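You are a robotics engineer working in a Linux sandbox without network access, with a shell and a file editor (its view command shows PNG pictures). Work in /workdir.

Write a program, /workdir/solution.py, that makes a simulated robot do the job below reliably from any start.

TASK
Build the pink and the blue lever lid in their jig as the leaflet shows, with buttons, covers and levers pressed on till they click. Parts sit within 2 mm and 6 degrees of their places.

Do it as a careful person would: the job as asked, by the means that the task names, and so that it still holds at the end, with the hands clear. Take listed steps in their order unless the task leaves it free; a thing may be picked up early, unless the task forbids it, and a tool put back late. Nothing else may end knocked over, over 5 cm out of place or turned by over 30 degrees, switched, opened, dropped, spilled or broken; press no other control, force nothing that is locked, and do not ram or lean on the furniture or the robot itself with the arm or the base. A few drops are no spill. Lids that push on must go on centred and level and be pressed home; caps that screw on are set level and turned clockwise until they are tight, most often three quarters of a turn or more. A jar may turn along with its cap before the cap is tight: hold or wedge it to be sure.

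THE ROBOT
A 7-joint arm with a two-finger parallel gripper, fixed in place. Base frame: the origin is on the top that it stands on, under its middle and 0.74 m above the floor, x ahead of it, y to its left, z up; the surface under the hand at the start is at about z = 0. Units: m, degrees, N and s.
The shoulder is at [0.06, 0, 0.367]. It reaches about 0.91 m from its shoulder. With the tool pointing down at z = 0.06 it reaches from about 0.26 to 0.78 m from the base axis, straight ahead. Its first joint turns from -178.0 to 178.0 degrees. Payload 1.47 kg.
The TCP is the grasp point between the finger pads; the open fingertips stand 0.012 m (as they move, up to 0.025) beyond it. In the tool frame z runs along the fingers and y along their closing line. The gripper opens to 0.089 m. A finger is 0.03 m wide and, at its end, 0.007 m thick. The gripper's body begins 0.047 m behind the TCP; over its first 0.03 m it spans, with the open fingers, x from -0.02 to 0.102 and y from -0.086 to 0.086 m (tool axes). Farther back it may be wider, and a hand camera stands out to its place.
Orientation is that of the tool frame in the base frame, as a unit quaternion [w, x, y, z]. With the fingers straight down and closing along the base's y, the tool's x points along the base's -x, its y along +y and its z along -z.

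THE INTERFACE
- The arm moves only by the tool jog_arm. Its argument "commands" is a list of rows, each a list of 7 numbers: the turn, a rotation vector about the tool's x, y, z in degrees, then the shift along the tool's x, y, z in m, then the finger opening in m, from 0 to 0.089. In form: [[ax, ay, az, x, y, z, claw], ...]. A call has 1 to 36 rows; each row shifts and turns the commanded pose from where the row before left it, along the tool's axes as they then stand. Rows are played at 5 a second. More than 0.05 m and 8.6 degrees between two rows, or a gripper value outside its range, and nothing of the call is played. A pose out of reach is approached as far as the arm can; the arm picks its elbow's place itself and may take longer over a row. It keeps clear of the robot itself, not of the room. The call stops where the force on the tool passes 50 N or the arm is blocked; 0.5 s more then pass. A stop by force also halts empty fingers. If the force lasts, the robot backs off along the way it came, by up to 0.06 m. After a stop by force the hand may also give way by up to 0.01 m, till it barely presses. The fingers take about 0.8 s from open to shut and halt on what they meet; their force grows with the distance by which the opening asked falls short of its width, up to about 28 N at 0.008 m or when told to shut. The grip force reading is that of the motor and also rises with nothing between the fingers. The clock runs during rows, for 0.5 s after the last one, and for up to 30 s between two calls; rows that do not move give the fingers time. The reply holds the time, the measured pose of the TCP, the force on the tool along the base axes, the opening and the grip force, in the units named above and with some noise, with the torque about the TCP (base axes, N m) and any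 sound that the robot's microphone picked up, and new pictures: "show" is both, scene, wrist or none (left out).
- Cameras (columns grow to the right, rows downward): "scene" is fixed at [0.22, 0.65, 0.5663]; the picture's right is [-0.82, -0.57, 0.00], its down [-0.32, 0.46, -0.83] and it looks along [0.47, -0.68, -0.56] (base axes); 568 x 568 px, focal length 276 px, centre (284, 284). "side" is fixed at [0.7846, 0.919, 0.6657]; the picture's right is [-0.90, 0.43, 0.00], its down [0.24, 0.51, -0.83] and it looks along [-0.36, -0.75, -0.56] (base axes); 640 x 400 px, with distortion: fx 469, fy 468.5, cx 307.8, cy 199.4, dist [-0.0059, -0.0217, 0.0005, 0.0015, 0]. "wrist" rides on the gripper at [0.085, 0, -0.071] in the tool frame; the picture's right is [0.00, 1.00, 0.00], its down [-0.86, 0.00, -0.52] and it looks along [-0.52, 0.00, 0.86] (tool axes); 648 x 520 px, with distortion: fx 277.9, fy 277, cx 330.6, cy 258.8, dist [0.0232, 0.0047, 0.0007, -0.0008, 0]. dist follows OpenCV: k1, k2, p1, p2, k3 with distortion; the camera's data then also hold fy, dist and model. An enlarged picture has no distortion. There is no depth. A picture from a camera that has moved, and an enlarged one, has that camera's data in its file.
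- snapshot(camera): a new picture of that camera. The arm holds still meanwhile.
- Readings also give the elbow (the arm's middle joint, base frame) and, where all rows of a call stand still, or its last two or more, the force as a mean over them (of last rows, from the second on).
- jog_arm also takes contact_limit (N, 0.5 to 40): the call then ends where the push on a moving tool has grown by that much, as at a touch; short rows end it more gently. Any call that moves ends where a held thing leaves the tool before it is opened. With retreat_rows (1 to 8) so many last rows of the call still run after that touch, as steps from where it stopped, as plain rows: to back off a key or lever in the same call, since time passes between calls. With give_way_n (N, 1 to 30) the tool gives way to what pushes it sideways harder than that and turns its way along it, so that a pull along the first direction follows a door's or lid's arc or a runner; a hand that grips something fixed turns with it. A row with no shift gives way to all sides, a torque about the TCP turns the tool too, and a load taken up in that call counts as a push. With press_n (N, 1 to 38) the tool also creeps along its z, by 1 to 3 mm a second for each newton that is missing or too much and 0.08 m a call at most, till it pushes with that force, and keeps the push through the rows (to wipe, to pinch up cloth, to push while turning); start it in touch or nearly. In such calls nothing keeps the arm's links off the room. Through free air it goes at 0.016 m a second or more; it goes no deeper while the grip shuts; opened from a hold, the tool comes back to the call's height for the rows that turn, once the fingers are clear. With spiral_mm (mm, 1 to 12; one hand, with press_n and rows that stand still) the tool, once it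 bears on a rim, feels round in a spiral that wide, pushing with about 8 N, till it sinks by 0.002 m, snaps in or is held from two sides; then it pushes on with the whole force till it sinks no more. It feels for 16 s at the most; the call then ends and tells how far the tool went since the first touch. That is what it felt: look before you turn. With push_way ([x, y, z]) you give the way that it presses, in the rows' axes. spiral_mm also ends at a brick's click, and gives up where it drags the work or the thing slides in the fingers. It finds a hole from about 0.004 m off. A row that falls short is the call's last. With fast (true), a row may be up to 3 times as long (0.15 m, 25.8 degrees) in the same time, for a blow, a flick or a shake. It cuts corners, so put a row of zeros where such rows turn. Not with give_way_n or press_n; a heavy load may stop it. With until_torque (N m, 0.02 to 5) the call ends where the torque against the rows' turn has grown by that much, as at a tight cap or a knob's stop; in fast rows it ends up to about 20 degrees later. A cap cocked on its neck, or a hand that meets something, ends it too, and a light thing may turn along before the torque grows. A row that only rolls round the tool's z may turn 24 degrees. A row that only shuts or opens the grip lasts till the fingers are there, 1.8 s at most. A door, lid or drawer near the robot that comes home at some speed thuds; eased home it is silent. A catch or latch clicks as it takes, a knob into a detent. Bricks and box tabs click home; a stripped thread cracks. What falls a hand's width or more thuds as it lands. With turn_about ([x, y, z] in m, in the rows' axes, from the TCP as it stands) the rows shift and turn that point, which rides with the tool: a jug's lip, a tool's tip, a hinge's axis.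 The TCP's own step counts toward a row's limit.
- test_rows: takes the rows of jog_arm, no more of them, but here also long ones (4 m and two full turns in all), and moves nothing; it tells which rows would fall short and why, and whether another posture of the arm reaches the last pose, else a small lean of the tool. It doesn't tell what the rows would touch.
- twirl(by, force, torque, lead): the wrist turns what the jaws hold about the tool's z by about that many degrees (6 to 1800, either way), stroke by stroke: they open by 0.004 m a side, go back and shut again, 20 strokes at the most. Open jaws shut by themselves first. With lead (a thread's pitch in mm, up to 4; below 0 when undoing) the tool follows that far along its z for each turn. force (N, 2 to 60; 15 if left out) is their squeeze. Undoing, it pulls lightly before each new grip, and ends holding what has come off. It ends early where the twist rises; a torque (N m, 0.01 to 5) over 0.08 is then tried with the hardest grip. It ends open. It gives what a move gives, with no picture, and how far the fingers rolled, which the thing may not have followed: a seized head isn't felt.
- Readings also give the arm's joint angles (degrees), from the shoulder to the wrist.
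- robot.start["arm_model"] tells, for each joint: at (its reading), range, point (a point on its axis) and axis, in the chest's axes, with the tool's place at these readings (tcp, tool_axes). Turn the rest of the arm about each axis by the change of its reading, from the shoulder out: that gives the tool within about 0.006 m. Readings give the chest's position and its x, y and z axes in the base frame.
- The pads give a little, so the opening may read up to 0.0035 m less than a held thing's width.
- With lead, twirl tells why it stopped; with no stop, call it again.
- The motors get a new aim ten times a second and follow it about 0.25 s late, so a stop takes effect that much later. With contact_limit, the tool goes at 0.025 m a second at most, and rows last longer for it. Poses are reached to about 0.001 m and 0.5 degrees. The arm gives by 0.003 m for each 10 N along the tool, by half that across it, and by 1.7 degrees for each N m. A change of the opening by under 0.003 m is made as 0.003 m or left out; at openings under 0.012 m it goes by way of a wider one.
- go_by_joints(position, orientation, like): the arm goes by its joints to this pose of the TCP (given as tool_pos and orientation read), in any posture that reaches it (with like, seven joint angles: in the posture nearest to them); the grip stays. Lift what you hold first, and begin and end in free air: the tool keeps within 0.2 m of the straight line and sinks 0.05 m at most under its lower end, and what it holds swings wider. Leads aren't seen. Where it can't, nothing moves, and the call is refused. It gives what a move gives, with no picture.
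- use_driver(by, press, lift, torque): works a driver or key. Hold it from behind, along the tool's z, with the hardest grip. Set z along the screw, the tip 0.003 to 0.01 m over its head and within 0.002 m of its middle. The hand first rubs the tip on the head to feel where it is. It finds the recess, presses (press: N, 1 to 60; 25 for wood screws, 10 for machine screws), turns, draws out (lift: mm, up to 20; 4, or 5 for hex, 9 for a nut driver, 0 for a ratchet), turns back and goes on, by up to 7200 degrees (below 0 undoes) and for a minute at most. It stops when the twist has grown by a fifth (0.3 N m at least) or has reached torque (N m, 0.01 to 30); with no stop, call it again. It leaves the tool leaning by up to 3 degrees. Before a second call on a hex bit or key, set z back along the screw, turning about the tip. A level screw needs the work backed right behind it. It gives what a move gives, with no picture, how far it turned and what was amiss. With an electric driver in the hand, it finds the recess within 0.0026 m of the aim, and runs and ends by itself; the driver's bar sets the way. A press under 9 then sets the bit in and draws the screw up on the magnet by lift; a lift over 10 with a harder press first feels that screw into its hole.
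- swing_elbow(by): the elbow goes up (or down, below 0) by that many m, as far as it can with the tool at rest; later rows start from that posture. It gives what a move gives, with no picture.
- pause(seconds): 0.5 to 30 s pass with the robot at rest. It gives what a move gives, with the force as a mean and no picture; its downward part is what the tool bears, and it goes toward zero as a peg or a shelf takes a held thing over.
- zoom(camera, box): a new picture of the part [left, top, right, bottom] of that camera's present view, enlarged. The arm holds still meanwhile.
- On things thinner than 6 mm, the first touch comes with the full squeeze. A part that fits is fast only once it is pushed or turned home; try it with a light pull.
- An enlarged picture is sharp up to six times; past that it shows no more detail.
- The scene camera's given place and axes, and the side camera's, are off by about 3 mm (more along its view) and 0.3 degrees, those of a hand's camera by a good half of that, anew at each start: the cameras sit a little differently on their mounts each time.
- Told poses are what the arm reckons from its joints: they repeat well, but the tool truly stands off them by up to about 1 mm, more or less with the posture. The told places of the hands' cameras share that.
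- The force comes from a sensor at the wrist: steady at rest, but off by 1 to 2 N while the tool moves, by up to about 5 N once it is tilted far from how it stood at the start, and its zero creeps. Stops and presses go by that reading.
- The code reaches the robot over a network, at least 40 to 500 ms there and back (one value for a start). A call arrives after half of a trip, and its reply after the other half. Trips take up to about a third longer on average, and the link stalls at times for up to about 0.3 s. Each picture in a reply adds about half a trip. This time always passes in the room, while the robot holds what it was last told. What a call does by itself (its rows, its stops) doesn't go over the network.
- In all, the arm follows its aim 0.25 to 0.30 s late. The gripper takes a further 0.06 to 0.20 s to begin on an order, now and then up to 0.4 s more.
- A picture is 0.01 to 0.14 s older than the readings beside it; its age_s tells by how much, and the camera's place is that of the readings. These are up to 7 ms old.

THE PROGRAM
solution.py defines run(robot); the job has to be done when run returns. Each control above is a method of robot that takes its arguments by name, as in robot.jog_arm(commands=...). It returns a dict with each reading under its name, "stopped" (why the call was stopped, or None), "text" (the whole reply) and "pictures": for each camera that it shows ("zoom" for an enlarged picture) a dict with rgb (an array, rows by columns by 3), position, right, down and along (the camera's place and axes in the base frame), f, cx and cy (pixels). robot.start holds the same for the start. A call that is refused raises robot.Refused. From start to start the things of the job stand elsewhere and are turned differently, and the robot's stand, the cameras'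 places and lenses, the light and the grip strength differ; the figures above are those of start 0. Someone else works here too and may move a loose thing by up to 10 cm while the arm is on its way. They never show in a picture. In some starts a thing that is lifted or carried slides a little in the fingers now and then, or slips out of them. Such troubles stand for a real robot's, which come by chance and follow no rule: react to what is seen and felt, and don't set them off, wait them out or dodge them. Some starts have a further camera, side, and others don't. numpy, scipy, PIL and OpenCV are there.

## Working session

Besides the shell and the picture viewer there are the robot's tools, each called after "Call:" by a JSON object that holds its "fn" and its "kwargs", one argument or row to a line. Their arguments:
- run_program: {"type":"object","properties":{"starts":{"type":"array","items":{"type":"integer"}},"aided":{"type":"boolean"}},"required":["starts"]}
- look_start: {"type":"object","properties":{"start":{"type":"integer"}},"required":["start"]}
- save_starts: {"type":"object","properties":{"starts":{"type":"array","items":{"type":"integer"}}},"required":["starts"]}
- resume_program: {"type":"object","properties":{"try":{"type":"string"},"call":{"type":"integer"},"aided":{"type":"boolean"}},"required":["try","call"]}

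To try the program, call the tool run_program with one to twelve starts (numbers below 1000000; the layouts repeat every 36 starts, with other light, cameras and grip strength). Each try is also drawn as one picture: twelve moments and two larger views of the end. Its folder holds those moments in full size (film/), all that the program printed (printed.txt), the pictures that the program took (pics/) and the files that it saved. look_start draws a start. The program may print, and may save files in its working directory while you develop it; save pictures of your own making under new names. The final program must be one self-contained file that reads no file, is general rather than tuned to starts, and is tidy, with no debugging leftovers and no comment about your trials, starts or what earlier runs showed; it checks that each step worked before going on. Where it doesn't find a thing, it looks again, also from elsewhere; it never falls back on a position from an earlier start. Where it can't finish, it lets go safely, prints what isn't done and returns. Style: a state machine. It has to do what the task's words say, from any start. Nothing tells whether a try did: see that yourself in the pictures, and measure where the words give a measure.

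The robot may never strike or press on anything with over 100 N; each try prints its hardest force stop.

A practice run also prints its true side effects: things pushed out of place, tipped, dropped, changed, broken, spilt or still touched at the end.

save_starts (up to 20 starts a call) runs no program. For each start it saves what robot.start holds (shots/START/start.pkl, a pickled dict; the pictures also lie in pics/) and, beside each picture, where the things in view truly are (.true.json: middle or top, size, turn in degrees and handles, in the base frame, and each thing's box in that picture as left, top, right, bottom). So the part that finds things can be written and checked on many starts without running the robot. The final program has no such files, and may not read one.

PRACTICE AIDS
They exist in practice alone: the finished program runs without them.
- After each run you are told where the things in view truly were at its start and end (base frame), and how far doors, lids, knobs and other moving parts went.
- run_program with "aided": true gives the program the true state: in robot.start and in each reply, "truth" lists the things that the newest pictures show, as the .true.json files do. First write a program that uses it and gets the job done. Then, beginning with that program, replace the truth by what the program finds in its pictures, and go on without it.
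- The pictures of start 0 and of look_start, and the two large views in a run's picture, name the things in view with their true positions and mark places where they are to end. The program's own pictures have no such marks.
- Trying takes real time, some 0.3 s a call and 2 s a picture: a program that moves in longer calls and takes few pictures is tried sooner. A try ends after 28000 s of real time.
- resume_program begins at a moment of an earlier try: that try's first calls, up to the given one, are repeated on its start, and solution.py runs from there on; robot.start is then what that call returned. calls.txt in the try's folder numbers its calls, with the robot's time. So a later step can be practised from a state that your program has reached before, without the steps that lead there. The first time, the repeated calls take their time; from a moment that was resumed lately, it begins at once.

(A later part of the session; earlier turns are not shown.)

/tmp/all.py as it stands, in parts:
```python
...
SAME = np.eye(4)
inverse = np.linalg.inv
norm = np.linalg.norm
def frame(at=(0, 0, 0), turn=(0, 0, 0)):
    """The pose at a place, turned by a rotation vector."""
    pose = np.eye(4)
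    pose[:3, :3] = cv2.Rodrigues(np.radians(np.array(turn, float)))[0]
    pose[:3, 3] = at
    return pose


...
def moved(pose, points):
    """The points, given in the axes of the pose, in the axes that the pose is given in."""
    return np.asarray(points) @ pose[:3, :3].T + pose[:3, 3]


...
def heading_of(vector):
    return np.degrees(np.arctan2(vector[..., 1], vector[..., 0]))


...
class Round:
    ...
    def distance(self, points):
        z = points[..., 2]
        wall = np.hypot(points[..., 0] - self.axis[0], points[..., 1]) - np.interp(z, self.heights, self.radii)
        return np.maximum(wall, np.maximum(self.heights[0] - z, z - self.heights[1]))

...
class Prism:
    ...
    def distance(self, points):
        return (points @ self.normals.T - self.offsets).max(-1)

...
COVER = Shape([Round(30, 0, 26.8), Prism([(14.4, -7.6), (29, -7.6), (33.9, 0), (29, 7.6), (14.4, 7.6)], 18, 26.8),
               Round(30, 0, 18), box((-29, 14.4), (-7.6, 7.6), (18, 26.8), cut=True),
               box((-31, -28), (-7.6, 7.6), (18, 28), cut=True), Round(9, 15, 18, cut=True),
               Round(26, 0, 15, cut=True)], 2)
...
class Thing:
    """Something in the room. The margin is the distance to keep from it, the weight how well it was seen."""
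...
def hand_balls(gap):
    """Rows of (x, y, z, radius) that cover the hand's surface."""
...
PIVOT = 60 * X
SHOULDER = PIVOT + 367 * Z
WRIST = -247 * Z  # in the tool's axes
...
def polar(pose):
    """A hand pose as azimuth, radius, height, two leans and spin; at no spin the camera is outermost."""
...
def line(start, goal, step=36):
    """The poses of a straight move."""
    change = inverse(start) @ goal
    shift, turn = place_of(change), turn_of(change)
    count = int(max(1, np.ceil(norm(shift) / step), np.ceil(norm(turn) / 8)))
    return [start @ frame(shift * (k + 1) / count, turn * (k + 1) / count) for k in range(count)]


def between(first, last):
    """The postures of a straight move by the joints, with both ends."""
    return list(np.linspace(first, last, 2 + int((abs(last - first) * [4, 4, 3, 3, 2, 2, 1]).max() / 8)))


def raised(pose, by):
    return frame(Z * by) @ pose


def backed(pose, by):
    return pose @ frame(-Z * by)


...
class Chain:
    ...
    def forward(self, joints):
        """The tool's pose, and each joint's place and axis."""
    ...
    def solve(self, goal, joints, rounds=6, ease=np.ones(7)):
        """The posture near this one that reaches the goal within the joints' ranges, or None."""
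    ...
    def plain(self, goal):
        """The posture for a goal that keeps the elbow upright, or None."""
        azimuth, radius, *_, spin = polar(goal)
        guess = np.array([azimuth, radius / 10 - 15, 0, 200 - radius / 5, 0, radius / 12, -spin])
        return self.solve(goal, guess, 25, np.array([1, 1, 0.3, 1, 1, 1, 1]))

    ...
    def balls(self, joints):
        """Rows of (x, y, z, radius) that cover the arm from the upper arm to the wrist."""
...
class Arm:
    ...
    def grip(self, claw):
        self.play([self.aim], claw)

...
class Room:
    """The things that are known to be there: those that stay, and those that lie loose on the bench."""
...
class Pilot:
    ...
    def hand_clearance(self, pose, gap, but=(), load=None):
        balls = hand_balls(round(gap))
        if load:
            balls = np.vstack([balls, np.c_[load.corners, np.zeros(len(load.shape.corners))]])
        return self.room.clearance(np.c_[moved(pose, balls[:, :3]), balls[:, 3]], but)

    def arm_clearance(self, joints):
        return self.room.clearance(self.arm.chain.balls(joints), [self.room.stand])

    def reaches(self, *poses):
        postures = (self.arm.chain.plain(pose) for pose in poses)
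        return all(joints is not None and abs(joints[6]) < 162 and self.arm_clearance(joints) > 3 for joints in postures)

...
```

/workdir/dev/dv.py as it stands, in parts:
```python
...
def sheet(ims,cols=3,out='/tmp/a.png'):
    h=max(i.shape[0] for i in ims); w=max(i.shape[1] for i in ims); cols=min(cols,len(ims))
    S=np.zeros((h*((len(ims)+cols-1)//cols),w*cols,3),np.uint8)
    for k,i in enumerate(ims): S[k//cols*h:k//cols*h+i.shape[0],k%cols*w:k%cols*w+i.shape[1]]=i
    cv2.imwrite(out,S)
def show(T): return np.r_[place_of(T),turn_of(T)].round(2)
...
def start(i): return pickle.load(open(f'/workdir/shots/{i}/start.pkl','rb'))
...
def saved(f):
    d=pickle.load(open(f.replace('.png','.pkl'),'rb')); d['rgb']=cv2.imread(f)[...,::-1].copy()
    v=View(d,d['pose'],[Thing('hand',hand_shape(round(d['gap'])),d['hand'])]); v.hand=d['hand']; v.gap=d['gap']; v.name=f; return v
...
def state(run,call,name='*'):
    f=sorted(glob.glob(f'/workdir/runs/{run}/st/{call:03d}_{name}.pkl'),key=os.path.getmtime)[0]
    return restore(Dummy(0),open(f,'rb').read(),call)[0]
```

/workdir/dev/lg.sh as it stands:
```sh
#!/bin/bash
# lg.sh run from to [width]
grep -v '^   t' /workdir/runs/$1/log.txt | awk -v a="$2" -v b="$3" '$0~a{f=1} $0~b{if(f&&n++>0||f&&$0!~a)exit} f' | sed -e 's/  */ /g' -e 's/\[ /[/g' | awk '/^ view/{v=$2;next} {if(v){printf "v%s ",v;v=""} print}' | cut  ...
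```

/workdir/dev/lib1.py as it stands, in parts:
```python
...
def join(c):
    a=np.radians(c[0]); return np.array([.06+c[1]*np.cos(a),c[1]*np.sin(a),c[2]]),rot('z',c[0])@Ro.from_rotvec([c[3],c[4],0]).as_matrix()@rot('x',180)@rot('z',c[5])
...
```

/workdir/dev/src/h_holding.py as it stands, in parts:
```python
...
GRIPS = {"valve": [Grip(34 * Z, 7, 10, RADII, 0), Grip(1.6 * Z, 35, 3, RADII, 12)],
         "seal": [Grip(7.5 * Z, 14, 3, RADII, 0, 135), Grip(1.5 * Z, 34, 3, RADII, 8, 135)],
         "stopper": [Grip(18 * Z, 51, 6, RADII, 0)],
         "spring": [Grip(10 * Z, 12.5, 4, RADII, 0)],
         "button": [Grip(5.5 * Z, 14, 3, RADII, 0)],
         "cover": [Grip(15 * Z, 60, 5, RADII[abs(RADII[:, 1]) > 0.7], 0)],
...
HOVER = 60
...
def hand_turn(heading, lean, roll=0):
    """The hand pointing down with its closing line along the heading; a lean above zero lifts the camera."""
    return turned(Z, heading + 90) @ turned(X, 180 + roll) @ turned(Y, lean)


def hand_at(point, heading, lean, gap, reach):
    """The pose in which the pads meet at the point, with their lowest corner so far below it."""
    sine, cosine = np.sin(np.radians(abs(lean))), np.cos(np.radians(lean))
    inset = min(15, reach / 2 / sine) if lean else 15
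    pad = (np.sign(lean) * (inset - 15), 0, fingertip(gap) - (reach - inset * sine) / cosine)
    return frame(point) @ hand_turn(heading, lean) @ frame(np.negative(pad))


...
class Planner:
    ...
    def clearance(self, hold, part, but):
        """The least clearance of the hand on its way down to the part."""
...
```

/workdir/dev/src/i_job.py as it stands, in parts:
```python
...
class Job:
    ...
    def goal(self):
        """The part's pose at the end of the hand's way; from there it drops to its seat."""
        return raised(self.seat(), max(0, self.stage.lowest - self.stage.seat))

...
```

```bash
cd /workdir/runs/026_start22; head -40 log.txt | cut -c1-260; ls st | head -30
```

```text
   t0.0 [  -9.6  403.6  289.7    0.    -0.  -170.4] J [-98. -54.  72. 130.  51.  79. 130.] F [0. 0. 0.] g88.8   
STATE find_bench valve pink 0 s call 0
leaflet [665.7 -84.9   0.    0.    0.   45. ] 0.5653790552022162
STATE find_jig valve pink 9 s call 0
   t11.4 [  -1.2  379.5  300.7   -0.    -0.3 -149.7] J [-83. -53.  66. 134.  48.  79. 110.] F [-0.1 -0.4  0.1] g88.8   
   t12.7 [  -1.3  379.8  300.7   -0.2   -0.2 -149.8] J [-83. -53.  66. 134.  48.  79. 110.] F [ 0.1 -0.6 -0.2] g88.8   
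   view 1
  seen doubts [446. 147.]
   t17.8 [  -1.3  379.8  300.7   -0.2   -0.2 -149.8] J [-83. -53.  66. 134.  48.  79. 110.] F [ 0.1 -0.6 -0.1] g88.8   
   view 2
  seen jig grey [443.6 137.3   0.    0.    0.   44.9] (18368, 0.92, 1.0, 0.56) w1.7; doubts
TROUBLE there is no place to look at the jig from
STATE recover valve pink 305 s call 5
   t49.5 [  -1.3  379.8  300.7   -0.2   -0.2 -149.8] J [-83. -53.  66. 134.  48.  79. 110.] F [ 0.1 -0.5 -0.2] g88.8   
STATE find_jig valve pink 320 s call 6
   t50.9 [  -1.3  379.8  300.7   -0.2   -0.2 -149.8] J [-83. -53.  66. 134.  48.  79. 110.] F [ 0.1 -0.6 -0.2] g88.8   
   view 3
  seen doubts [446. 147.]
   t56.0 [  -1.3  379.8  300.7   -0.2   -0.2 -149.8] J [-83. -53.  66. 134.  48.  79. 110.] F [ 0.1 -0.5 -0.2] g88.8   
   view 4
  seen jig grey [443.6 137.3   0.    0.    0.   44.9] (18370, 0.92, 1.0, 0.57) w1.7; doubts
TROUBLE there is no place to look at the jig from
STATE recover valve pink 427 s call 10
   t87.8 [  -1.3  379.8  300.7   -0.2   -0.2 -149.8] J [-83. -53.  66. 134.  48.  79. 110.] F [ 0.2 -0.6 -0.2] g88.8   
STATE find_jig valve pink 441 s call 11
   t89.2 [  -1.3  379.8  300.7   -0.2   -0.2 -149.8] J [-83. -53.  66. 134.  48.  79. 110.] F [ 0.2 -0.6 -0.2] g88.8   
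   view 5
  seen doubts [446. 147.]
   t93.8 [  -1.3  379.8  300.7   -0.2   -0.2 -149.8] J [-83. -53.  66. 134.  48.  79. 110.] F [ 0.2 -0.6 -0.2] g88.8   
   view 6
  seen jig grey [443.6 137.3   0.    0.    0.   44.9] (18368, 0.92, 1.0, 0.57) w1.7; doubts
TROUBLE there is no place to look at the jig from
STATE recover valve pink 540 s call 15
   t125.5 [  -1.3  379.8  300.7   -0.2   -0.2 -149.8] J [-83. -53.  66. 134.  48.  79. 110.] F [ 0.1 -0.4 -0.1] g88.8   
STATE find_jig valve pink 553 s call 16
   t126.9 [  -1.3  379.8  300.7   -0.2   -0.2 -149.8] J [-83. -53.  66. 134.  48.  79. 110.] F [ 0.1 -0.4 -0.1] g88.8   
   view 7
  seen doubts [446. 147.]
   t131.8 [  -1.3  379.8  300.7   -0.2   -0.2 -149.8] J [-83. -53.  66. 134.  48.  79. 110.] F [ 0.1 -0.5 -0.1] g88.8   
   view 8
000_find_bench.pkl
000_find_jig.pkl
005_recover.pkl
006_find_jig.pkl
010_recover.pkl
011_find_jig.pkl
015_recover.pkl
016_find_jig.pkl
020_recover.pkl
021_find_jig.pkl
025_recover.pkl
026_find_jig.pkl
030_recover.pkl
031_find_jig.pkl
035_give_up.pkl
```

```bash
cd /workdir/runs/026_start25; grep -n "STATE\|TROUBLE" log.txt | tail -42 | cut -c1-160; tail -45 log.txt | cut -c1-220 | head -40
```

```text
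364:STATE line_up spring blue 592 s call 214
369:STATE insert spring blue 594 s call 216
377:STATE release spring blue 602 s call 222
383:STATE next_step spring blue 605 s call 226
384:STATE choose button pink 605 s call 226
386:STATE approach button pink 606 s call 226
394:STATE grasp button pink 612 s call 231
399:STATE carry button pink 617 s call 234
402:STATE line_up button pink 620 s call 236
407:STATE insert button pink 623 s call 238
415:STATE release button pink 633 s call 244
421:STATE press button pink 637 s call 248
432:STATE next_step button pink 658 s call 257
433:STATE choose button blue 658 s call 257
435:STATE approach button blue 659 s call 257
443:STATE grasp button blue 666 s call 262
444:TROUBLE there is no free way for the arm
445:STATE recover button blue 666 s call 262
447:STATE choose button blue 668 s call 263
449:STATE approach button blue 669 s call 263
450:TROUBLE there is no free way to it
451:STATE recover button blue 669 s call 263
453:STATE choose button blue 670 s call 264
455:STATE approach button blue 671 s call 264
456:TROUBLE there is no free way to it
457:STATE recover button blue 671 s call 264
459:STATE choose button blue 672 s call 265
461:STATE approach button blue 674 s call 265
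462:TROUBLE there is no free way to it
463:STATE recover button blue 674 s call 265
465:STATE choose button blue 675 s call 266
467:STATE approach button blue 676 s call 266
468:TROUBLE there is no free way to it
469:STATE recover button blue 676 s call 266
471:STATE choose button blue 677 s call 267
473:STATE approach button blue 684 s call 267
474:TROUBLE there is no free way to it
475:STATE recover button blue 685 s call 267
477:STATE choose button blue 687 s call 268
479:STATE approach button blue 696 s call 268
480:TROUBLE there is no free way to it
481:STATE give_up button blue 696 s call 268
   t496.7 [-21.5 300.1 119.6  13.1   5.1 -68.4] J [-12.   0. -15. 157.  25.  31.  41.] F [0.4 0.7 0.1] g27.9   
   t498.4 [-21.5 179.8  89.   13.1   5.1 -68.4] J [-12. -11. -16. 180.  29.  20.  34.] F [0.  0.9 0. ] g27.9   
   t499.7 [-21.5 180.3  88.9  13.    5.1 -68.4] J [-12. -11. -16. 179.  28.  20.  34.] F [-0.1  0.8 -0.1] g27.9   
   view 46
  seen button red [227.6 -54.1   0.    0.    0.    0. ] (182, 0.83, 1.0, 0.7) w4.0; doubts
plan button [227.6 -54.1   0.    0.    0.    0. ] [-17.  175.3  30.3  13.4   4.1 -73. ] open 28 cost 4.3 True
STATE grasp button blue 666 s call 262
TROUBLE there is no free way for the arm
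STATE recover button blue 666 s call 262
   t503.2 [-21.5 180.3  88.9  13.    5.1 -68.4] J [-12. -11. -16. 179.  28.  20.  34.] F [-0.1  0.8 -0.1] g27.9   
STATE choose button blue 668 s call 263
plan button [227.6 -54.1   0.    0.    0.    0. ] [-17.  175.3  30.3  13.4   4.1 -73. ] open 28 cost 4.3 True
STATE approach button blue 669 s call 263
TROUBLE there is no free way to it
STATE recover button blue 669 s call 263
   t505.6 [-21.5 180.3  89.   13.    5.1 -68.4] J [-12. -11. -16. 179.  28.  20.  34.] F [-0.1  0.8 -0.2] g27.9   
STATE choose button blue 670 s call 264
plan button [227.6 -54.1   0.    0.    0.    0. ] [-17.2 174.   30.3   9.5  10.3 -42.8] open 28 cost 4.5 True
STATE approach button blue 671 s call 264
TROUBLE there is no free way to it
STATE recover button blue 671 s call 264
   t508.0 [-21.5 180.3  89.   13.    5.1 -68.4] J [-12. -11. -16. 179.  28.  20.  34.] F [-0.1  0.8 -0.2] g27.9   
STATE choose button blue 672 s call 265
plan button [227.6 -54.1   0.    0.    0.    0. ] [-17.7 173.3  30.3   3.   13.7 -12.3] open 28 cost 4.8 True
STATE approach button blue 674 s call 265
TROUBLE there is no free way to it
STATE recover button blue 674 s call 265
   t510.6 [-21.5 180.3  89.   13.    5.1 -68.4] J [-12. -11. -16. 179.  28.  20.  34.] F [-0.1  0.8 -0.1] g27.9   
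STATE choose button blue 675 s call 266
plan button [227.6 -54.1   0.    0.    0.    0. ] [-18.6 174.2  30.3 -10.5   9.3  48.6] open 28 cost 5.5 True
STATE approach button blue 676 s call 266
TROUBLE there is no free way to it
STATE recover button blue 676 s call 266
   t513.2 [-21.5 180.3  88.9  13.    5.1 -68.4] J [-12. -11. -16. 179.  28.  20.  34.] F [-0.1  0.8 -0.1] g27.9   
STATE choose button blue 677 s call 267
plan button [227.6 -54.1   0.    0.    0.    0. ] [-17.  175.3  30.3  13.4   4.1 -73. ] open 28 cost 14.3 True
STATE approach button blue 684 s call 267
TROUBLE there is no free way to it
STATE recover button blue 685 s call 267
   t518.8 [-21.5 180.3  89.   13.    5.1 -68.4] J [-12. -11. -16. 179.  28.  20.  34.] F [-0.2  0.8 -0.1] g27.9   
```

```bash
cd /workdir/dev; cat > /tmp/t.py <<'E'
from dv import *
j=state('026_start25',262,'grasp')
ch=j.arm.chain
print(ch.low,ch.high,j.arm.joints)
for p in [j.arm.aim]+line(j.arm.aim,backed(j.hold.pose,HOVER),12): print(polar(p),ch.solve(p,j.arm.joints), )
print(j.pilot.arm_clearance(j.arm.joints), j.pilot.hand_clearance(j.arm.aim,28))
j=state('026_start22',5,'recover')
ch=j.arm.chain
print(ch.low,ch.high,j.arm.joints)
print(j.pilot.arm_clearance(j.arm.joints), j.pilot.hand_clearance(j.arm.aim,89), ch.solve(j.arm.aim,j.arm.joints))
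jig=j.room.loose[0]
azimuth = heading_of(jig.middle - PIVOT)
for spin in (-110,0,110):
    p=frame(jig.middle + 170 * Z ) @ hand_turn(azimuth + spin - 90, 0) @ frame(-20 * X)
    q=ch.plain(p)
    print(polar(p),q,j.pilot.reaches(p))
    path=between(j.arm.joints,q)
    print([round(j.pilot.arm_clearance(x)) for x in path])
    print([round(j.pilot.hand_clearance(ch.forward(x)[0],89)) for x in path])
for t in j.room.fixed:
    r=Room(); r.fixed=[t]; print(t.name, [round(r.clearance(ch.balls(x))) for x in path[::4]])
E
python3 /tmp/t.py 2>&1 || PYTHONPATH=. python3 /tmp/t.py
```

```text
Traceback (most recent call last):
  File "/tmp/t.py", line 1, in <module>
    from dv import *
ModuleNotFoundError: No module named 'dv'Traceback (most recent call last):
  File "/tmp/t.py", line 1, in <module>
    from dv import *
  File "/workdir/dev/dv.py", line 3, in <module>
    exec(compile(_src,'/tmp/all.py','exec')); open('/tmp/all.py','w').write(_src)
    ~~~~^^^^^^^^^^^^^^^^^^^^^^^^^^^^^^^^^^^^
  File "/tmp/all.py", line 12, in <module>
    import cv2
ModuleNotFoundError: No module named 'cv2'
```

```bash
cd /workdir/dev; echo $PYTHONPATH; cp /tmp/t.py tt.py; python3 tt.py
```

```text
[-169. -110. -169.   36. -169.  -89. -169.] [169. 112. 169. 179. 169. 172. 169.] [-12.4 -10.8 -15.9 179.3  28.5  20.   34.5]
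[-21.5 180.1  88.6  13.    5.1 -68.5] None
[-21.4 180.1  88.5  13.    5.1 -68.6] None
40 19.05319332845403
[-169. -110. -169.   36. -169.  -89. -169.] [169. 112. 169. 179. 169. 172. 169.] [-83.3 -52.9  66.5 133.8  48.2  79.  110.1]
40 40 [-83.5 -52.8  66.7 133.6  48.2  79.1 110.2]
[  22.9  412.6  183.     0.     0.  -112.6] [ 22.9   3.2   0.  139.8   0.1  37.  112.5] True
[40, 36, 30, 24, 19, 11, 3, -4, -11, -18, -24, -29, -33, -36, -38, -39, -38, -36, -33, -29, -24, -19, -14, -8, -2, 5, 11, 17, 23, 28, 32, 37, 40, 40, 40, 40, 40, 40, 40, 40, 40, 40, 40, 40, 40, 40, 40, 40, 40, 40, 40, 40, 40, 40, 40]
[40, 40, 40, 40, 40, 40, 40, 40, 40, 40, 40, 40, 40, 40, 40, 40, 40, 40, 40, 40, 40, 40, 40, 40, 40, 40, 40, 40, 40, 40, 40, 40, 40, 40, 40, 40, 40, 40, 40, 40, 40, 40, 40, 40, 40, 40, 40, 40, 40, 40, 40, 40, 40, 40, 40]
[ 20.3 385.3 183.   -0.   -0.    0. ] [ 20.3  -1.4  -0.  145.3  -0.   36.1  -0. ] True
[40, 36, 30, 24, 18, 11, 3, -5, -12, -19, -25, -30, -35, -38, -41, -42, -41, -40, -37, -33, -28, -23, -18, -12, -6, 1, 7, 13, 18, 22, 26, 31, 36, 40, 40, 40, 40, 40, 40, 40, 40, 40, 40, 40, 40, 40, 40, 40, 40, 40, 40, 40, 40]
[40, 40, 40, 40, 40, 40, 40, 40, 40, 40, 40, 40, 40, 40, 40, 40, 40, 40, 40, 40, 40, 40, 40, 40, 40, 40, 40, 40, 40, 40, 40, 40, 40, 40, 40, 40, 40, 40, 40, 40, 40, 40, 40, 40, 40, 40, 40, 40, 40, 40, 40, 40, 40]
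[ 17.7 412.6 183.    0.   -0.  112.6] [  17.7    3.2   -0.   139.8   -0.1   37.  -112.6] True
[40, 36, 30, 24, 19, 11, 3, -5, -11, -18, -23, -28, -32, -35, -36, -36, -35, -32, -28, -24, -19, -14, -8, -2, 5, 11, 18, 24, 31, 37, 40, 40, 40, 40, 40, 40, 40, 40, 40, 40, 40, 40, 40, 40, 40, 40, 40, 40, 40, 40, 40, 40]
[40, 40, 40, 40, 40, 40, 40, 40, 40, 40, 40, 40, 40, 40, 40, 40, 40, 40, 40, 40, 40, 40, 40, 40, 40, 40, 40, 40, 40, 40, 40, 40, 40, 40, 40, 40, 40, 40, 40, 40, 40, 40, 40, 40, 40, 40, 40, 40, 40, 40, 40, 40]
table [40, 40, 40, 40, 40, 40, 40, 40, 40, 40, 40, 40, 40]
stand [-137, -137, -137, -137, -137, -137, -137, -137, -137, -137, -137, -137, -137]
pole [40, 19, -11, -32, -35, -19, 5, 31, 40, 40, 40, 40, 40]
leaflet [40, 40, 40, 40, 40, 40, 40, 40, 40, 40, 40, 40, 40]
walls [40, 40, 40, 40, 40, 40, 40, 40, 40, 40, 40, 40, 40]
```

```bash
cd /workdir/dev; grep -n "STATE\|TROUBLE\|^plan\|^jig" ../runs/026_start23/log.txt | awk '/^[0-9]+:jig/{print} /cover pink/{f=1} f' | head -50 | cut -c1-200
```

```text
21:jig [265.4  31.9   0.    0.    0.   45. ] 0.5324730620566224 0.5265883 [-0.6 -0.3 -0.1 -0.  -0.1 -0. ]
574:STATE choose cover pink 888 s call 342
575:plan cover [ 449.    19.1   -0.    -0.    -0.  -131.9] [  2.8 389.5  30.8  -0.   -0.   65.3] open 74 cost 0.4 True
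576:STATE approach cover pink 888 s call 342
583:plan cover [ 450.1   19.2    0.    -0.    -0.  -132. ] [  2.8 390.6  30.8  -0.   -0.   65.2] open 74 cost 0.0 True
584:STATE grasp cover pink 898 s call 347
590:STATE carry cover pink 907 s call 351
593:STATE line_up cover pink 912 s call 353
598:STATE insert cover pink 915 s call 355
605:STATE release cover pink 923 s call 360
611:STATE next_step cover pink 928 s call 364
612:STATE choose cover blue 928 s call 364
613:plan cover [ 183.7 -197.5   -0.     0.     0.    69.5] [-57.9 233.1  30.8   0.   -0.  137.4] open 74 cost 0.5 False
614:STATE approach cover blue 929 s call 364
621:plan cover [ 182.7 -198.1    0.     0.     0.    69. ] [-58.2 233.   30.8   0.   -0.  137.2] open 74 cost 0.4 False
622:STATE grasp cover blue 940 s call 369
628:STATE set_down cover blue 949 s call 373
638:STATE choose cover blue 973 s call 381
639:plan cover [ 238.3 -341.4    0.     0.     0.   -27.1] [-62.4 385.1  30.8  -0.   -0.   45.3] open 74 cost 0.0 False
640:STATE approach cover blue 976 s call 381
645:plan cover [ 238.2 -341.7    0.     0.     0.   -27.2] [-62.4 385.4  30.8  -0.   -0.   45.3] open 74 cost 0.0 False
646:STATE grasp cover blue 992 s call 384
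651:STATE set_down cover blue 1001 s call 387
659:STATE choose cover blue 1013 s call 393
660:plan cover [ 237.8 -342.     0.     0.     0.   -27.9] [-62.5 385.5  30.8  -0.   -0.   44.7] open 74 cost 0.0 False
661:STATE approach cover blue 1016 s call 393
666:plan cover [ 238.  -341.9    0.     0.     0.   -27.9] [-62.5 385.5  30.8  -0.   -0.   44.6] open 74 cost 0.0 False
667:STATE grasp cover blue 1028 s call 396
672:STATE set_down cover blue 1035 s call 399
680:STATE choose cover blue 1045 s call 405
681:plan cover [ 237.7 -341.7    0.     0.     0.   -27.9] [-62.5 385.2  30.8  -0.   -0.   44.6] open 74 cost 0.0 False
682:STATE approach cover blue 1048 s call 405
687:plan cover [ 237.7 -341.7    0.     0.     0.   -28. ] [-62.5 385.1  30.8  -0.   -0.   44.5] open 74 cost 0.0 False
688:STATE grasp cover blue 1060 s call 408
693:STATE set_down cover blue 1066 s call 411
701:STATE choose cover blue 1075 s call 417
702:plan cover [ 238.  -341.7    0.     0.     0.   -27.2] [-62.5 385.3  30.8  -0.   -0.   45.3] open 74 cost 0.0 False
703:STATE approach cover blue 1078 s call 417
708:plan cover [ 237.9 -341.6    0.     0.     0.   -27.2] [-62.5 385.1  30.8  -0.   -0.   45.3] open 74 cost 0.0 False
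709:STATE grasp cover blue 1090 s call 420
714:STATE set_down cover blue 1097 s call 423
722:TROUBLE it cannot be taken in a way that leads to its seat
723:STATE recover cover blue 1107 s call 429
725:STATE choose cover blue 1109 s call 430
726:plan cover [ 238.4 -341.7    0.     0.     0.   -27.7] [-62.4 385.5  30.8  -0.   -0.   44.7] open 74 cost 0.0 False
727:STATE approach cover blue 1112 s call 430
732:plan cover [ 238.4 -341.8    0.     0.     0.   -27.7] [-62.4 385.5  30.8  -0.   -0.   44.8] open 74 cost 0.0 False
733:STATE grasp cover blue 1122 s call 433
738:STATE set_down cover blue 1129 s call 436
746:TROUBLE it cannot be taken in a way that leads to its seat
```

View /workdir/runs/026_start23/film.png

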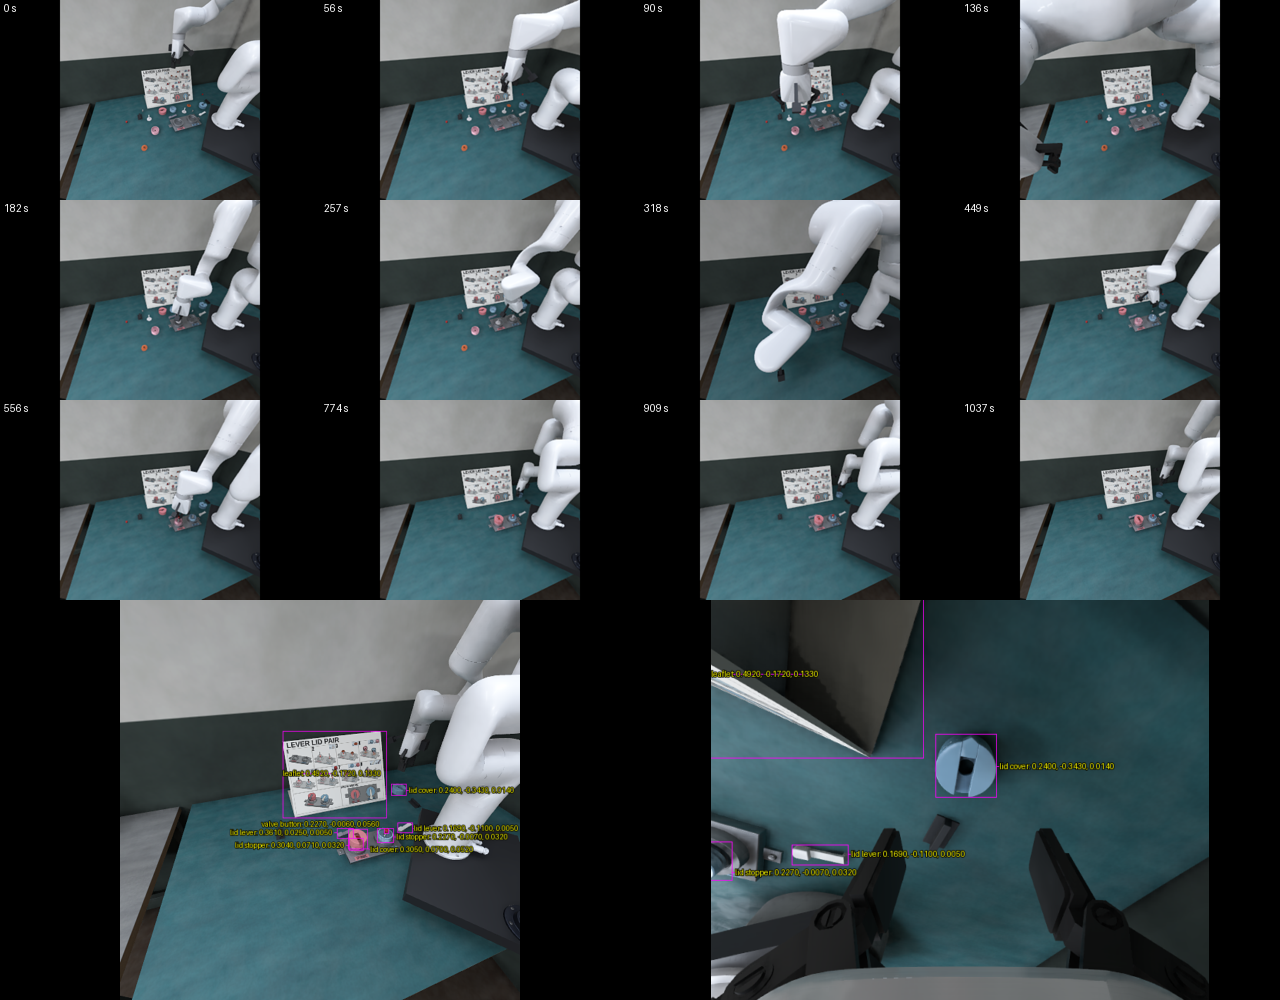

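```bash
cd /workdir/dev; cat > tt.py <<'E'
from dv import *
j=state('026_start23',393,'choose')
pl=j.planner; ch=j.arm.chain
seat=j.goal(); print(show(seat))
def test(name,seat,grip):
  for ax in grip.lines:
    row=[]
    for lean in (0,14,-14,28,-28,40,50):
        P=SAME
        pose=hand_at(grip.centre,heading_of(ax),lean,grip.width,grip.reach)
        held=inverse(pose)
        poses=[raised(seat@inverse(held),by) for by in (1,25,55)]
        d=min(norm(moved(p,WRIST)-SHOULDER) for p in poses)
        c=min(j.pilot.hand_clearance(p,grip.width+7) for p in poses)
        qs=[ch.plain(p) for p in poses]
        r='N' if any(q is None for q in qs) else 'J7' if any(abs(q[6])>162 for q in qs) else 'A' if any(j.pilot.arm_clearance(q)<3 for q in qs) else 'ok'
        row.append('%3d d%3d c%3d %-2s'%(lean,d,c,r))
    print(name,'%4d'%heading_of(ax),' | '.join(row))
test('cover',seat,GRIPS['cover'][0])
j.built['blue']['cover']=Thing('cover',COVER,j.seat(),.8); j.room.fixed.append(j.built['blue']['cover'])
j.steps=j.steps[2:]
test('lever',j.goal(),GRIPS['lever'][0])
E
python3 tt.py
```

```text
[226.3  -6.1  38.5   0.    0.  -45. ]
cover   50   0 d166 c  6 N  |  14 d183 c  3 N  | -14 d169 c  2 N  |  28 d215 c  4 N  | -28 d191 c -1 N  |  40 d250 c  4 N  |  50 d282 c  5 N 
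cover   59   0 d166 c  6 N  |  14 d192 c  6 N  | -14 d159 c  2 N  |  28 d229 c  7 N  | -28 d173 c -4 N  |  40 d268 c  7 N  |  50 d301 c  7 N 
cover   70   0 d166 c  6 N  |  14 d200 c  8 N  | -14 d149 c  2 N  |  28 d243 c  7 N  | -28 d154 c -4 N  |  40 d283 c  7 N  |  50 d318 c  7 N 
cover   80   0 d166 c  6 N  |  14 d207 c  8 N  | -14 d138 c -3 N  |  28 d254 c  7 N  | -28 d135 c -9 N  |  40 d297 c  7 N  |  50 d333 c  7 N 
cover   90   0 d166 c  7 N  |  14 d213 c  8 N  | -14 d129 c-12 N  |  28 d264 c  7 N  | -28 d115 c-23 N  |  40 d309 c  7 N  |  50 d345 c  7 N 
cover  100   0 d166 c  6 N  |  14 d218 c  8 N  | -14 d120 c-12 N  |  28 d271 c  7 N  | -28 d 95 c-24 N  |  40 d318 c  7 N  |  50 d355 c  7 N 
cover  110   0 d166 c -5 N  |  14 d222 c  6 N  | -14 d113 c-19 N  |  28 d277 c  7 N  | -28 d 77 c-26 N  |  40 d325 c  7 N  |  50 d362 c  7 N 
cover  119   0 d166 c-10 N  |  14 d224 c  4 N  | -14 d109 c-31 N  |  28 d281 c  7 N  | -28 d 62 c-43 N  |  40 d329 c  7 N  |  50 d367 c  7 N 
cover  130   0 d166 c -8 N  |  14 d225 c  6 N  | -14 d106 c-30 N  |  28 d282 c  7 N  | -28 d 54 c-44 N  |  40 d331 c  7 N  |  50 d369 c  7 N 
cover -130   0 d166 c  6 N  |  14 d169 c  2 N  | -14 d183 c  3 N  |  28 d191 c -1 N  | -28 d215 c  4 ok |  40 d222 c -2 N  |  50 d252 c -3 N 
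cover -120   0 d166 c  6 N  |  14 d159 c  2 N  | -14 d192 c  6 N  |  28 d173 c -4 N  | -28 d229 c  7 ok |  40 d200 c -8 N  |  50 d230 c-11 N 
cover -109   0 d166 c  6 N  |  14 d149 c  2 N  | -14 d200 c  8 N  |  28 d154 c -4 N  | -28 d243 c  7 ok |  40 d177 c-11 N  |  50 d206 c-14 N 
cover -100   0 d166 c  2 N  |  14 d138 c  2 N  | -14 d207 c  8 N  |  28 d135 c -4 N  | -28 d254 c  7 ok |  40 d154 c-12 N  |  50 d181 c-19 N 
cover  -90   0 d166 c  2 N  |  14 d129 c  2 N  | -14 d213 c  8 N  |  28 d115 c -9 N  | -28 d264 c  7 ok |  40 d129 c-20 N  |  50 d156 c-20 N 
cover  -80   0 d166 c  2 N  |  14 d120 c -3 N  | -14 d218 c  7 ok |  28 d 95 c-20 N  | -28 d271 c  7 ok |  40 d105 c-33 N  |  50 d132 c-35 N 
cover  -69   0 d166 c  2 N  |  14 d113 c-16 N  | -14 d222 c  8 ok |  28 d 77 c-32 N  | -28 d277 c  7 ok |  40 d 81 c-44 N  |  50 d110 c-58 N 
cover  -59   0 d166 c  2 N  |  14 d109 c-21 N  | -14 d224 c  8 ok |  28 d 62 c-48 N  | -28 d281 c  7 ok |  40 d 61 c-61 N  |  50 d 93 c-61 N 
cover  -50   0 d166 c  2 N  |  14 d106 c-17 N  | -14 d225 c  8 ok |  28 d 54 c-45 N  | -28 d282 c  7 ok |  40 d 49 c-64 N  |  50 d 85 c-65 N 
lever   90   0 d135 c-11 N  |  14 d172 c-17 N  | -14 d115 c-15 N  |  28 d221 c -4 J7 | -28 d120 c-20 N  |  40 d265 c  2 N  |  50 d302 c  7 N 
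lever  -90   0 d135 c-16 N  |  14 d115 c-15 N  | -14 d172 c-17 N  |  28 d120 c-15 N  | -28 d221 c -2 ok |  40 d147 c-17 N  |  50 d178 c-23 N 
```

```bash
cd /workdir/dev; cat > tt.py <<'E'
from dv import *
j=state('026_start23',393,'choose')
pl=j.planner; ch=j.arm.chain
j.built['blue']['cover']=Thing('cover',COVER,j.seat(),.8); j.room.fixed.append(j.built['blue']['cover'])
j.steps=j.steps[2:]
seat=j.goal(); grip=GRIPS['lever'][0]
for h,lean in ((-90,-24),(-90,-28),(-90,-32),(-90,-36),(-90,-40),(90,28),(90,32),(90,36),(90,40),(90,50)):
    pose=seat@hand_at(grip.centre,h,lean,grip.width,grip.reach)
    p=raised(pose,1)
    b=hand_balls(25); B=np.c_[moved(p,b[:,:3]),b[:,3]]
    out=[]
    for t in j.room.fixed+j.room.loose:
        d=t.shape.distance(moved(inverse(t.pose),B[:,:3]))-B[:,3]-t.margin
        if d.min()<8: out.append((t.name,round(d.min(),1),b[d.argmin(),:3].round()))
    lo,hi=ch.low.copy(),ch.high.copy(); ch.low=lo-100; ch.high=hi+100
    q=ch.plain(p); ch.low,ch.high=lo,hi
    print(h,lean,'d%d'%norm(moved(p,WRIST)-SHOULDER),q.round() if q is not None else None,out)
print(start(0)['arm_model']['range'])
E
python3 tt.py
```

```text
-90 -24 d212 [ -2. -13.  -2. 179.  27.  35.  16.] []
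-90 -28 d228 [ -5.  -8.  -2. 176.  27.  38.  13.] []
-90 -32 d244 [ -8.  -4.  -3. 173.  27.  42.  10.] []
-90 -36 d260 [-10.   0.  -3. 169.  26.  45.   8.] []
-90 -40 d277 [-12.   4.  -3. 166.  26.  49.   6.] []
90 28 d228 [  -5.   -8.   -2.  176.   27.   38. -167.] []
90 32 d244 [  -8.   -4.   -3.  173.   27.   42. -170.] []
90 36 d260 [ -10.   -0.   -3.  169.   26.   45. -172.] []
90 40 d277 [ -12.    4.   -3.  166.   26.   49. -174.] []
90 50 d317 [ -16.   15.   -3.  157.   24.   58. -177.] [('cover', np.float64(8.0), array([-15.,  12.,  11.]))]
[[-175.0, 175.0], [-116.0, 118.0], [-175.0, 175.0], [-3.0, 181.0], [-175.0, 175.0], [-95.0, 178.0], [-175.0, 175.0]]
```

```bash
cd /workdir/runs; grep -h "^jig" 0[12]*/log.txt | awk '{print}' | sed 's/[][]//g' | awk '{printf "%4.0f %4.0f %5.0f\n",$2,$3,$7}' | sort -u | awk '{x=$1;y=$2;h=$3*3.14159/180; for(s=-1;s<=1;s+=2){nx=x+s*55*cos(h)-47*sin(h)-60; ny=y+s*55*sin(h)+47*cos(h); r[s]=sqrt(nx*nx+ny*ny)}; printf "%s  lever grip radius %4.0f %4.0f\n",$0,r[-1],r[1]}' | sort -k7 -n | awk '{k=int($1/4) " " int($2/4); if(!(k in s)){s[k]=1; print}}' | head -12
```

```text
 265   32    45  lever grip radius  135  235
 300   -4    45  lever grip radius  168  255
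 301   67    45  lever grip radius  180  283
 301   68    45  lever grip radius  180  284
 265  160    90  lever grip radius  190  267
 336  102    45  lever grip radius  225  331
 371   -3    45  lever grip radius  239  324
 372   -3    45  lever grip radius  240  325
 372   -4    45  lever grip radius  240  325
 371   67    45  lever grip radius  247  346
 372   67    45  lever grip radius  248  347
 310 -215     0  lever grip radius  257  348
```

```bash
cd /workdir/dev; ./lg.sh 026_start20 'STATE choose spring blue' 'STATE recover' 250 | head -50; grep -o '"[^"]*spring[^}]*}' ../runs/026_start20/*.json 2>/dev/null | head; ls ../runs/026_start20 | grep -v "^v[0-9]"
```

```text
STATE choose spring blue 488 s call 215
v39  seen button red [535.5 88.9 0. 0. 0. 0. ] (236, 0.9, 1.0, 0.72) w1.7 (old); doubts
v40  seen cover pink [502.3 385.6 -0. 0. 0. 13.9] (3251, 0.84, 1.0, 0.55) w1.7; doubts
v41  seen rest black [613.5 178.5 0. 0. 0. 134.4] (1300, 0.82, 1.0, 0.46) w1.5; lever pale [670.7 133.2 -6.1 -4.9 -0.2 -167.6] (1009, 0.92, 1.0, 0.64) w1.6; button red [534.1 88.3 0. 0. 0. 0. ] (223, 0.9, 1.0, 0.73) w1.6 (old); doubts
v42  seen spring wire [356.8 -103.2 5.8 -105.1 36.7 105.1] (96, 0.4, 1.0, 0.28) w1.7; doubts [188. -246.]
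plan spring [356.8 -103.2 5.8 -105.1 36.7 105.1] [-18.6 306.1 29.8 -4.8 -13.2 -19.9] open 26.5 cost 17.1 False
STATE approach spring blue 511 s call 228
v43  seen spring wire [350.7 -97.4 -0. 0. 0. 0. ] (109, 0.65, 1.0, 0.24) w4.0; doubts
plan spring [350.7 -97.4 -0. 0. 0. 0. ] [-18.6 307.5 33.8 -5.1 -13. -21.4] open 26.5 cost 4.2 True
STATE grasp spring blue 520 s call 233
grasped 11.2 [0.8 0.2 -0.4 0.2 -0. -0. ]
STATE carry spring blue 524 s call 237
STATE line_up spring blue 528 s call 240
v44 TROUBLE it slipped out of the fingers
calls.txt
film
film.png
log.txt
pics
printed.txt
solution.py
st
```

```bash
cd /workdir/dev; grep -n -B2 -A3 "spring wire" ../runs/026_start20/log.txt | grep "spring wire\|view\|grasped\|plan" | cut -c1-200 | tail -30; awk '/STATE grasp spring blue/{f=1} f' ../runs/026_start20/log.txt | head -16 | cut -c1-200; cat > tt.py <<'E'
from dv import *
ims=[]
for n in (42,43,44):
    v=saved('/workdir/runs/026_start20/v%03d.png'%n)
    ims.append(cv2.resize(v.rgb[...,::-1],None,fx=1,fy=1))
sheet(ims)
E
python3 tt.py
```

```text
466-plan spring [ 354.2 -104.6    5.8  -94.6   48.5   94.6] [-18.7 305.2  29.8  -8.2 -11.4 144.4] open 26.5 cost 17.5 False
475-   view 56
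476:  seen spring wire [ 355.5 -102.7    5.8 -104.7   37.2  104.7] (151, 0.68, 1.0, 0.39) w4.0; doubts
477-plan spring [ 355.5 -102.7    5.8 -104.7   37.2  104.7] [-18.6 304.8  29.8  -4.9 -13.1 159.5] open 26.5 cost 17.8 False
493-   view 57
494:  seen spring wire [457.6  59.8  -0.    0.    0.    0. ] (126, 0.71, 1.0, 0.28) w4.0; doubts
496-plan spring [457.6  59.8  -0.    0.    0.    0. ] [  8.4 402.   33.8 -13.8   2.  -98.4] open 26.5 cost 4.8 True
501-   view 58
502:  seen spring wire [457.9  57.1  -0.    0.    0.    0. ] (111, 0.67, 1.0, 0.28) w4.0; doubts
503-plan spring [457.9  57.1  -0.    0.    0.    0. ] [  8.  401.8  33.8 -13.9   2.  -98. ] open 26.5 cost 4.2 True
549-   view 61
550:  seen spring wire [374.9  -8.5  -0.    0.    0.    0. ] (106, 0.63, 1.0, 0.28) w4.0; doubts
552-plan spring [374.9  -8.5  -0.    0.    0.    0. ] [ -1.7 315.   33.8 -14.   -0.4 -88.3] open 26.5 cost 4.3 True
556-   view 62
557:  seen spring wire [375.2  -8.5  -0.    0.    0.    0. ] (105, 0.63, 1.0, 0.3) w4.0; doubts
558-plan spring [375.2  -8.5  -0.    0.    0.    0. ] [ -1.7 315.3  33.8 -14.   -0.4 -88.3] open 26.5 cost 4.2 True
609-   view 65
610:  seen button red [534.7  89.5   0.    0.    0.    0. ] (214, 0.88, 1.0, 0.78) w1.4 (old); spring wire [379.5 -16.2   0.    0.    0.    0. ] (76, 0.46, 1.0, 0.28) w1.6; doubts
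611-plan spring [379.5 -16.2   0.    0.    0.    0. ] [ -2.7 319.7  33.8  13.7   3.1 -77.3] open 26.5 cost 4.5 True
617-   view 66
618:  seen spring wire [379.  -21.5   5.8 -66.9  70.8  66.9] (112, 0.51, 1.0, 0.47) w4.0; doubts
619-plan spring [379.  -21.5   5.8 -66.9  70.8  66.9] [ -1.9 319.8  31.  -28.    0.7 -91.4] open 26.5 cost 16.1 False
623-   view 67
624:  seen spring wire [379.1 -13.1  -0.    0.    0.    0. ] (72, 0.55, 1.0, 0.23) w4.0; doubts
625-plan spring [379.1 -13.1  -0.    0.    0.    0. ] [ -2.5 319.3  33.8 -13.9   1.8 -97.5] open 26.5 cost 4.4 True
628-   view 68
629:  seen spring wire [380.  -15.7  -0.    0.    0.    0. ] (107, 0.64, 1.0, 0.29) w4.0; doubts
630-plan spring [380.  -15.7  -0.    0.    0.    0. ] [ -3.  320.3  33.8 -13.9   1.7 -97. ] open 26.5 cost 4.2 True
670-   view 71
671:  seen spring wire [376.   -6.1  -0.    0.    0.    0. ] (110, 0.67, 1.0, 0.26) w4.0; doubts
STATE grasp spring blue 520 s call 233
   t380.9 [-17.4 294.5  91.4  -5.3 -13.  -22.5] J [ 45.  17. -73. 166. -67. -14.  83.] F [-0.3 -0.7 -0.2] g26.0   
   t383.9 [-18.6 308.1  33.8  -5.  -13.1 -21.3] J [ 33.  43. -55. 160. -53. -35.  82.] F [-0.1 -0.6 -0.1] g26.0   
   t385.0 [-18.7 308.1  34.4  -4.9 -13.1 -21.3] J [ 33.  43. -55. 161. -53. -35.  81.] F [-0.5 -0.6  1.4] g11.2  stopped in row 1: the force on the tool passed its limit at 50 N (the readings are from
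grasped 11.2 [ 0.8  0.2 -0.4  0.2 -0.  -0. ]
   t386.0 [-17.6 293.   91.4  -5.1 -13.  -22.3] J [ 46.  17. -73. 167. -65. -14.  81.] F [ 0.  -0.8 -0.3] g0.0   
STATE carry spring blue 524 s call 237
   t387.2 [-17.5 300.2 106.4  -5.2 -13.  -22.4] J [ 48.   5. -77. 166. -70.  -2.  82.] F [ 0.  -0.6 -0.2] g0.0   
   t389.5 [   7.6  300.9  107.2  -13.2    5.  -112.7] J [ 14.   3.  -2. 157. -27.  29. 142.] F [-0.1 -1.   0.2] g0.0   
   t390.8 [   7.6  203.3  105.7  -13.1    4.9 -112.6] J [ 14. -13.  -1. 176. -30.  26. 146.] F [-0.1 -0.9  0. ] g0.0   
STATE line_up spring blue 528 s call 240
   t391.9 [   7.5  204.1  105.6  -13.1    5.  -112.6] J [ 14. -12.  -1. 175. -30.  27. 146.] F [ 0.1 -0.7 -0. ] g0.0   
   view 44
TROUBLE it slipped out of the fingers
STATE recover spring blue 530 s call 242
   t393.3 [   7.5  204.1  105.6  -13.1    5.  -112.6] J [ 14. -12.  -1. 175. -30.  27. 146.] F [ 0.1 -0.7 -0. ] g0.0   
```

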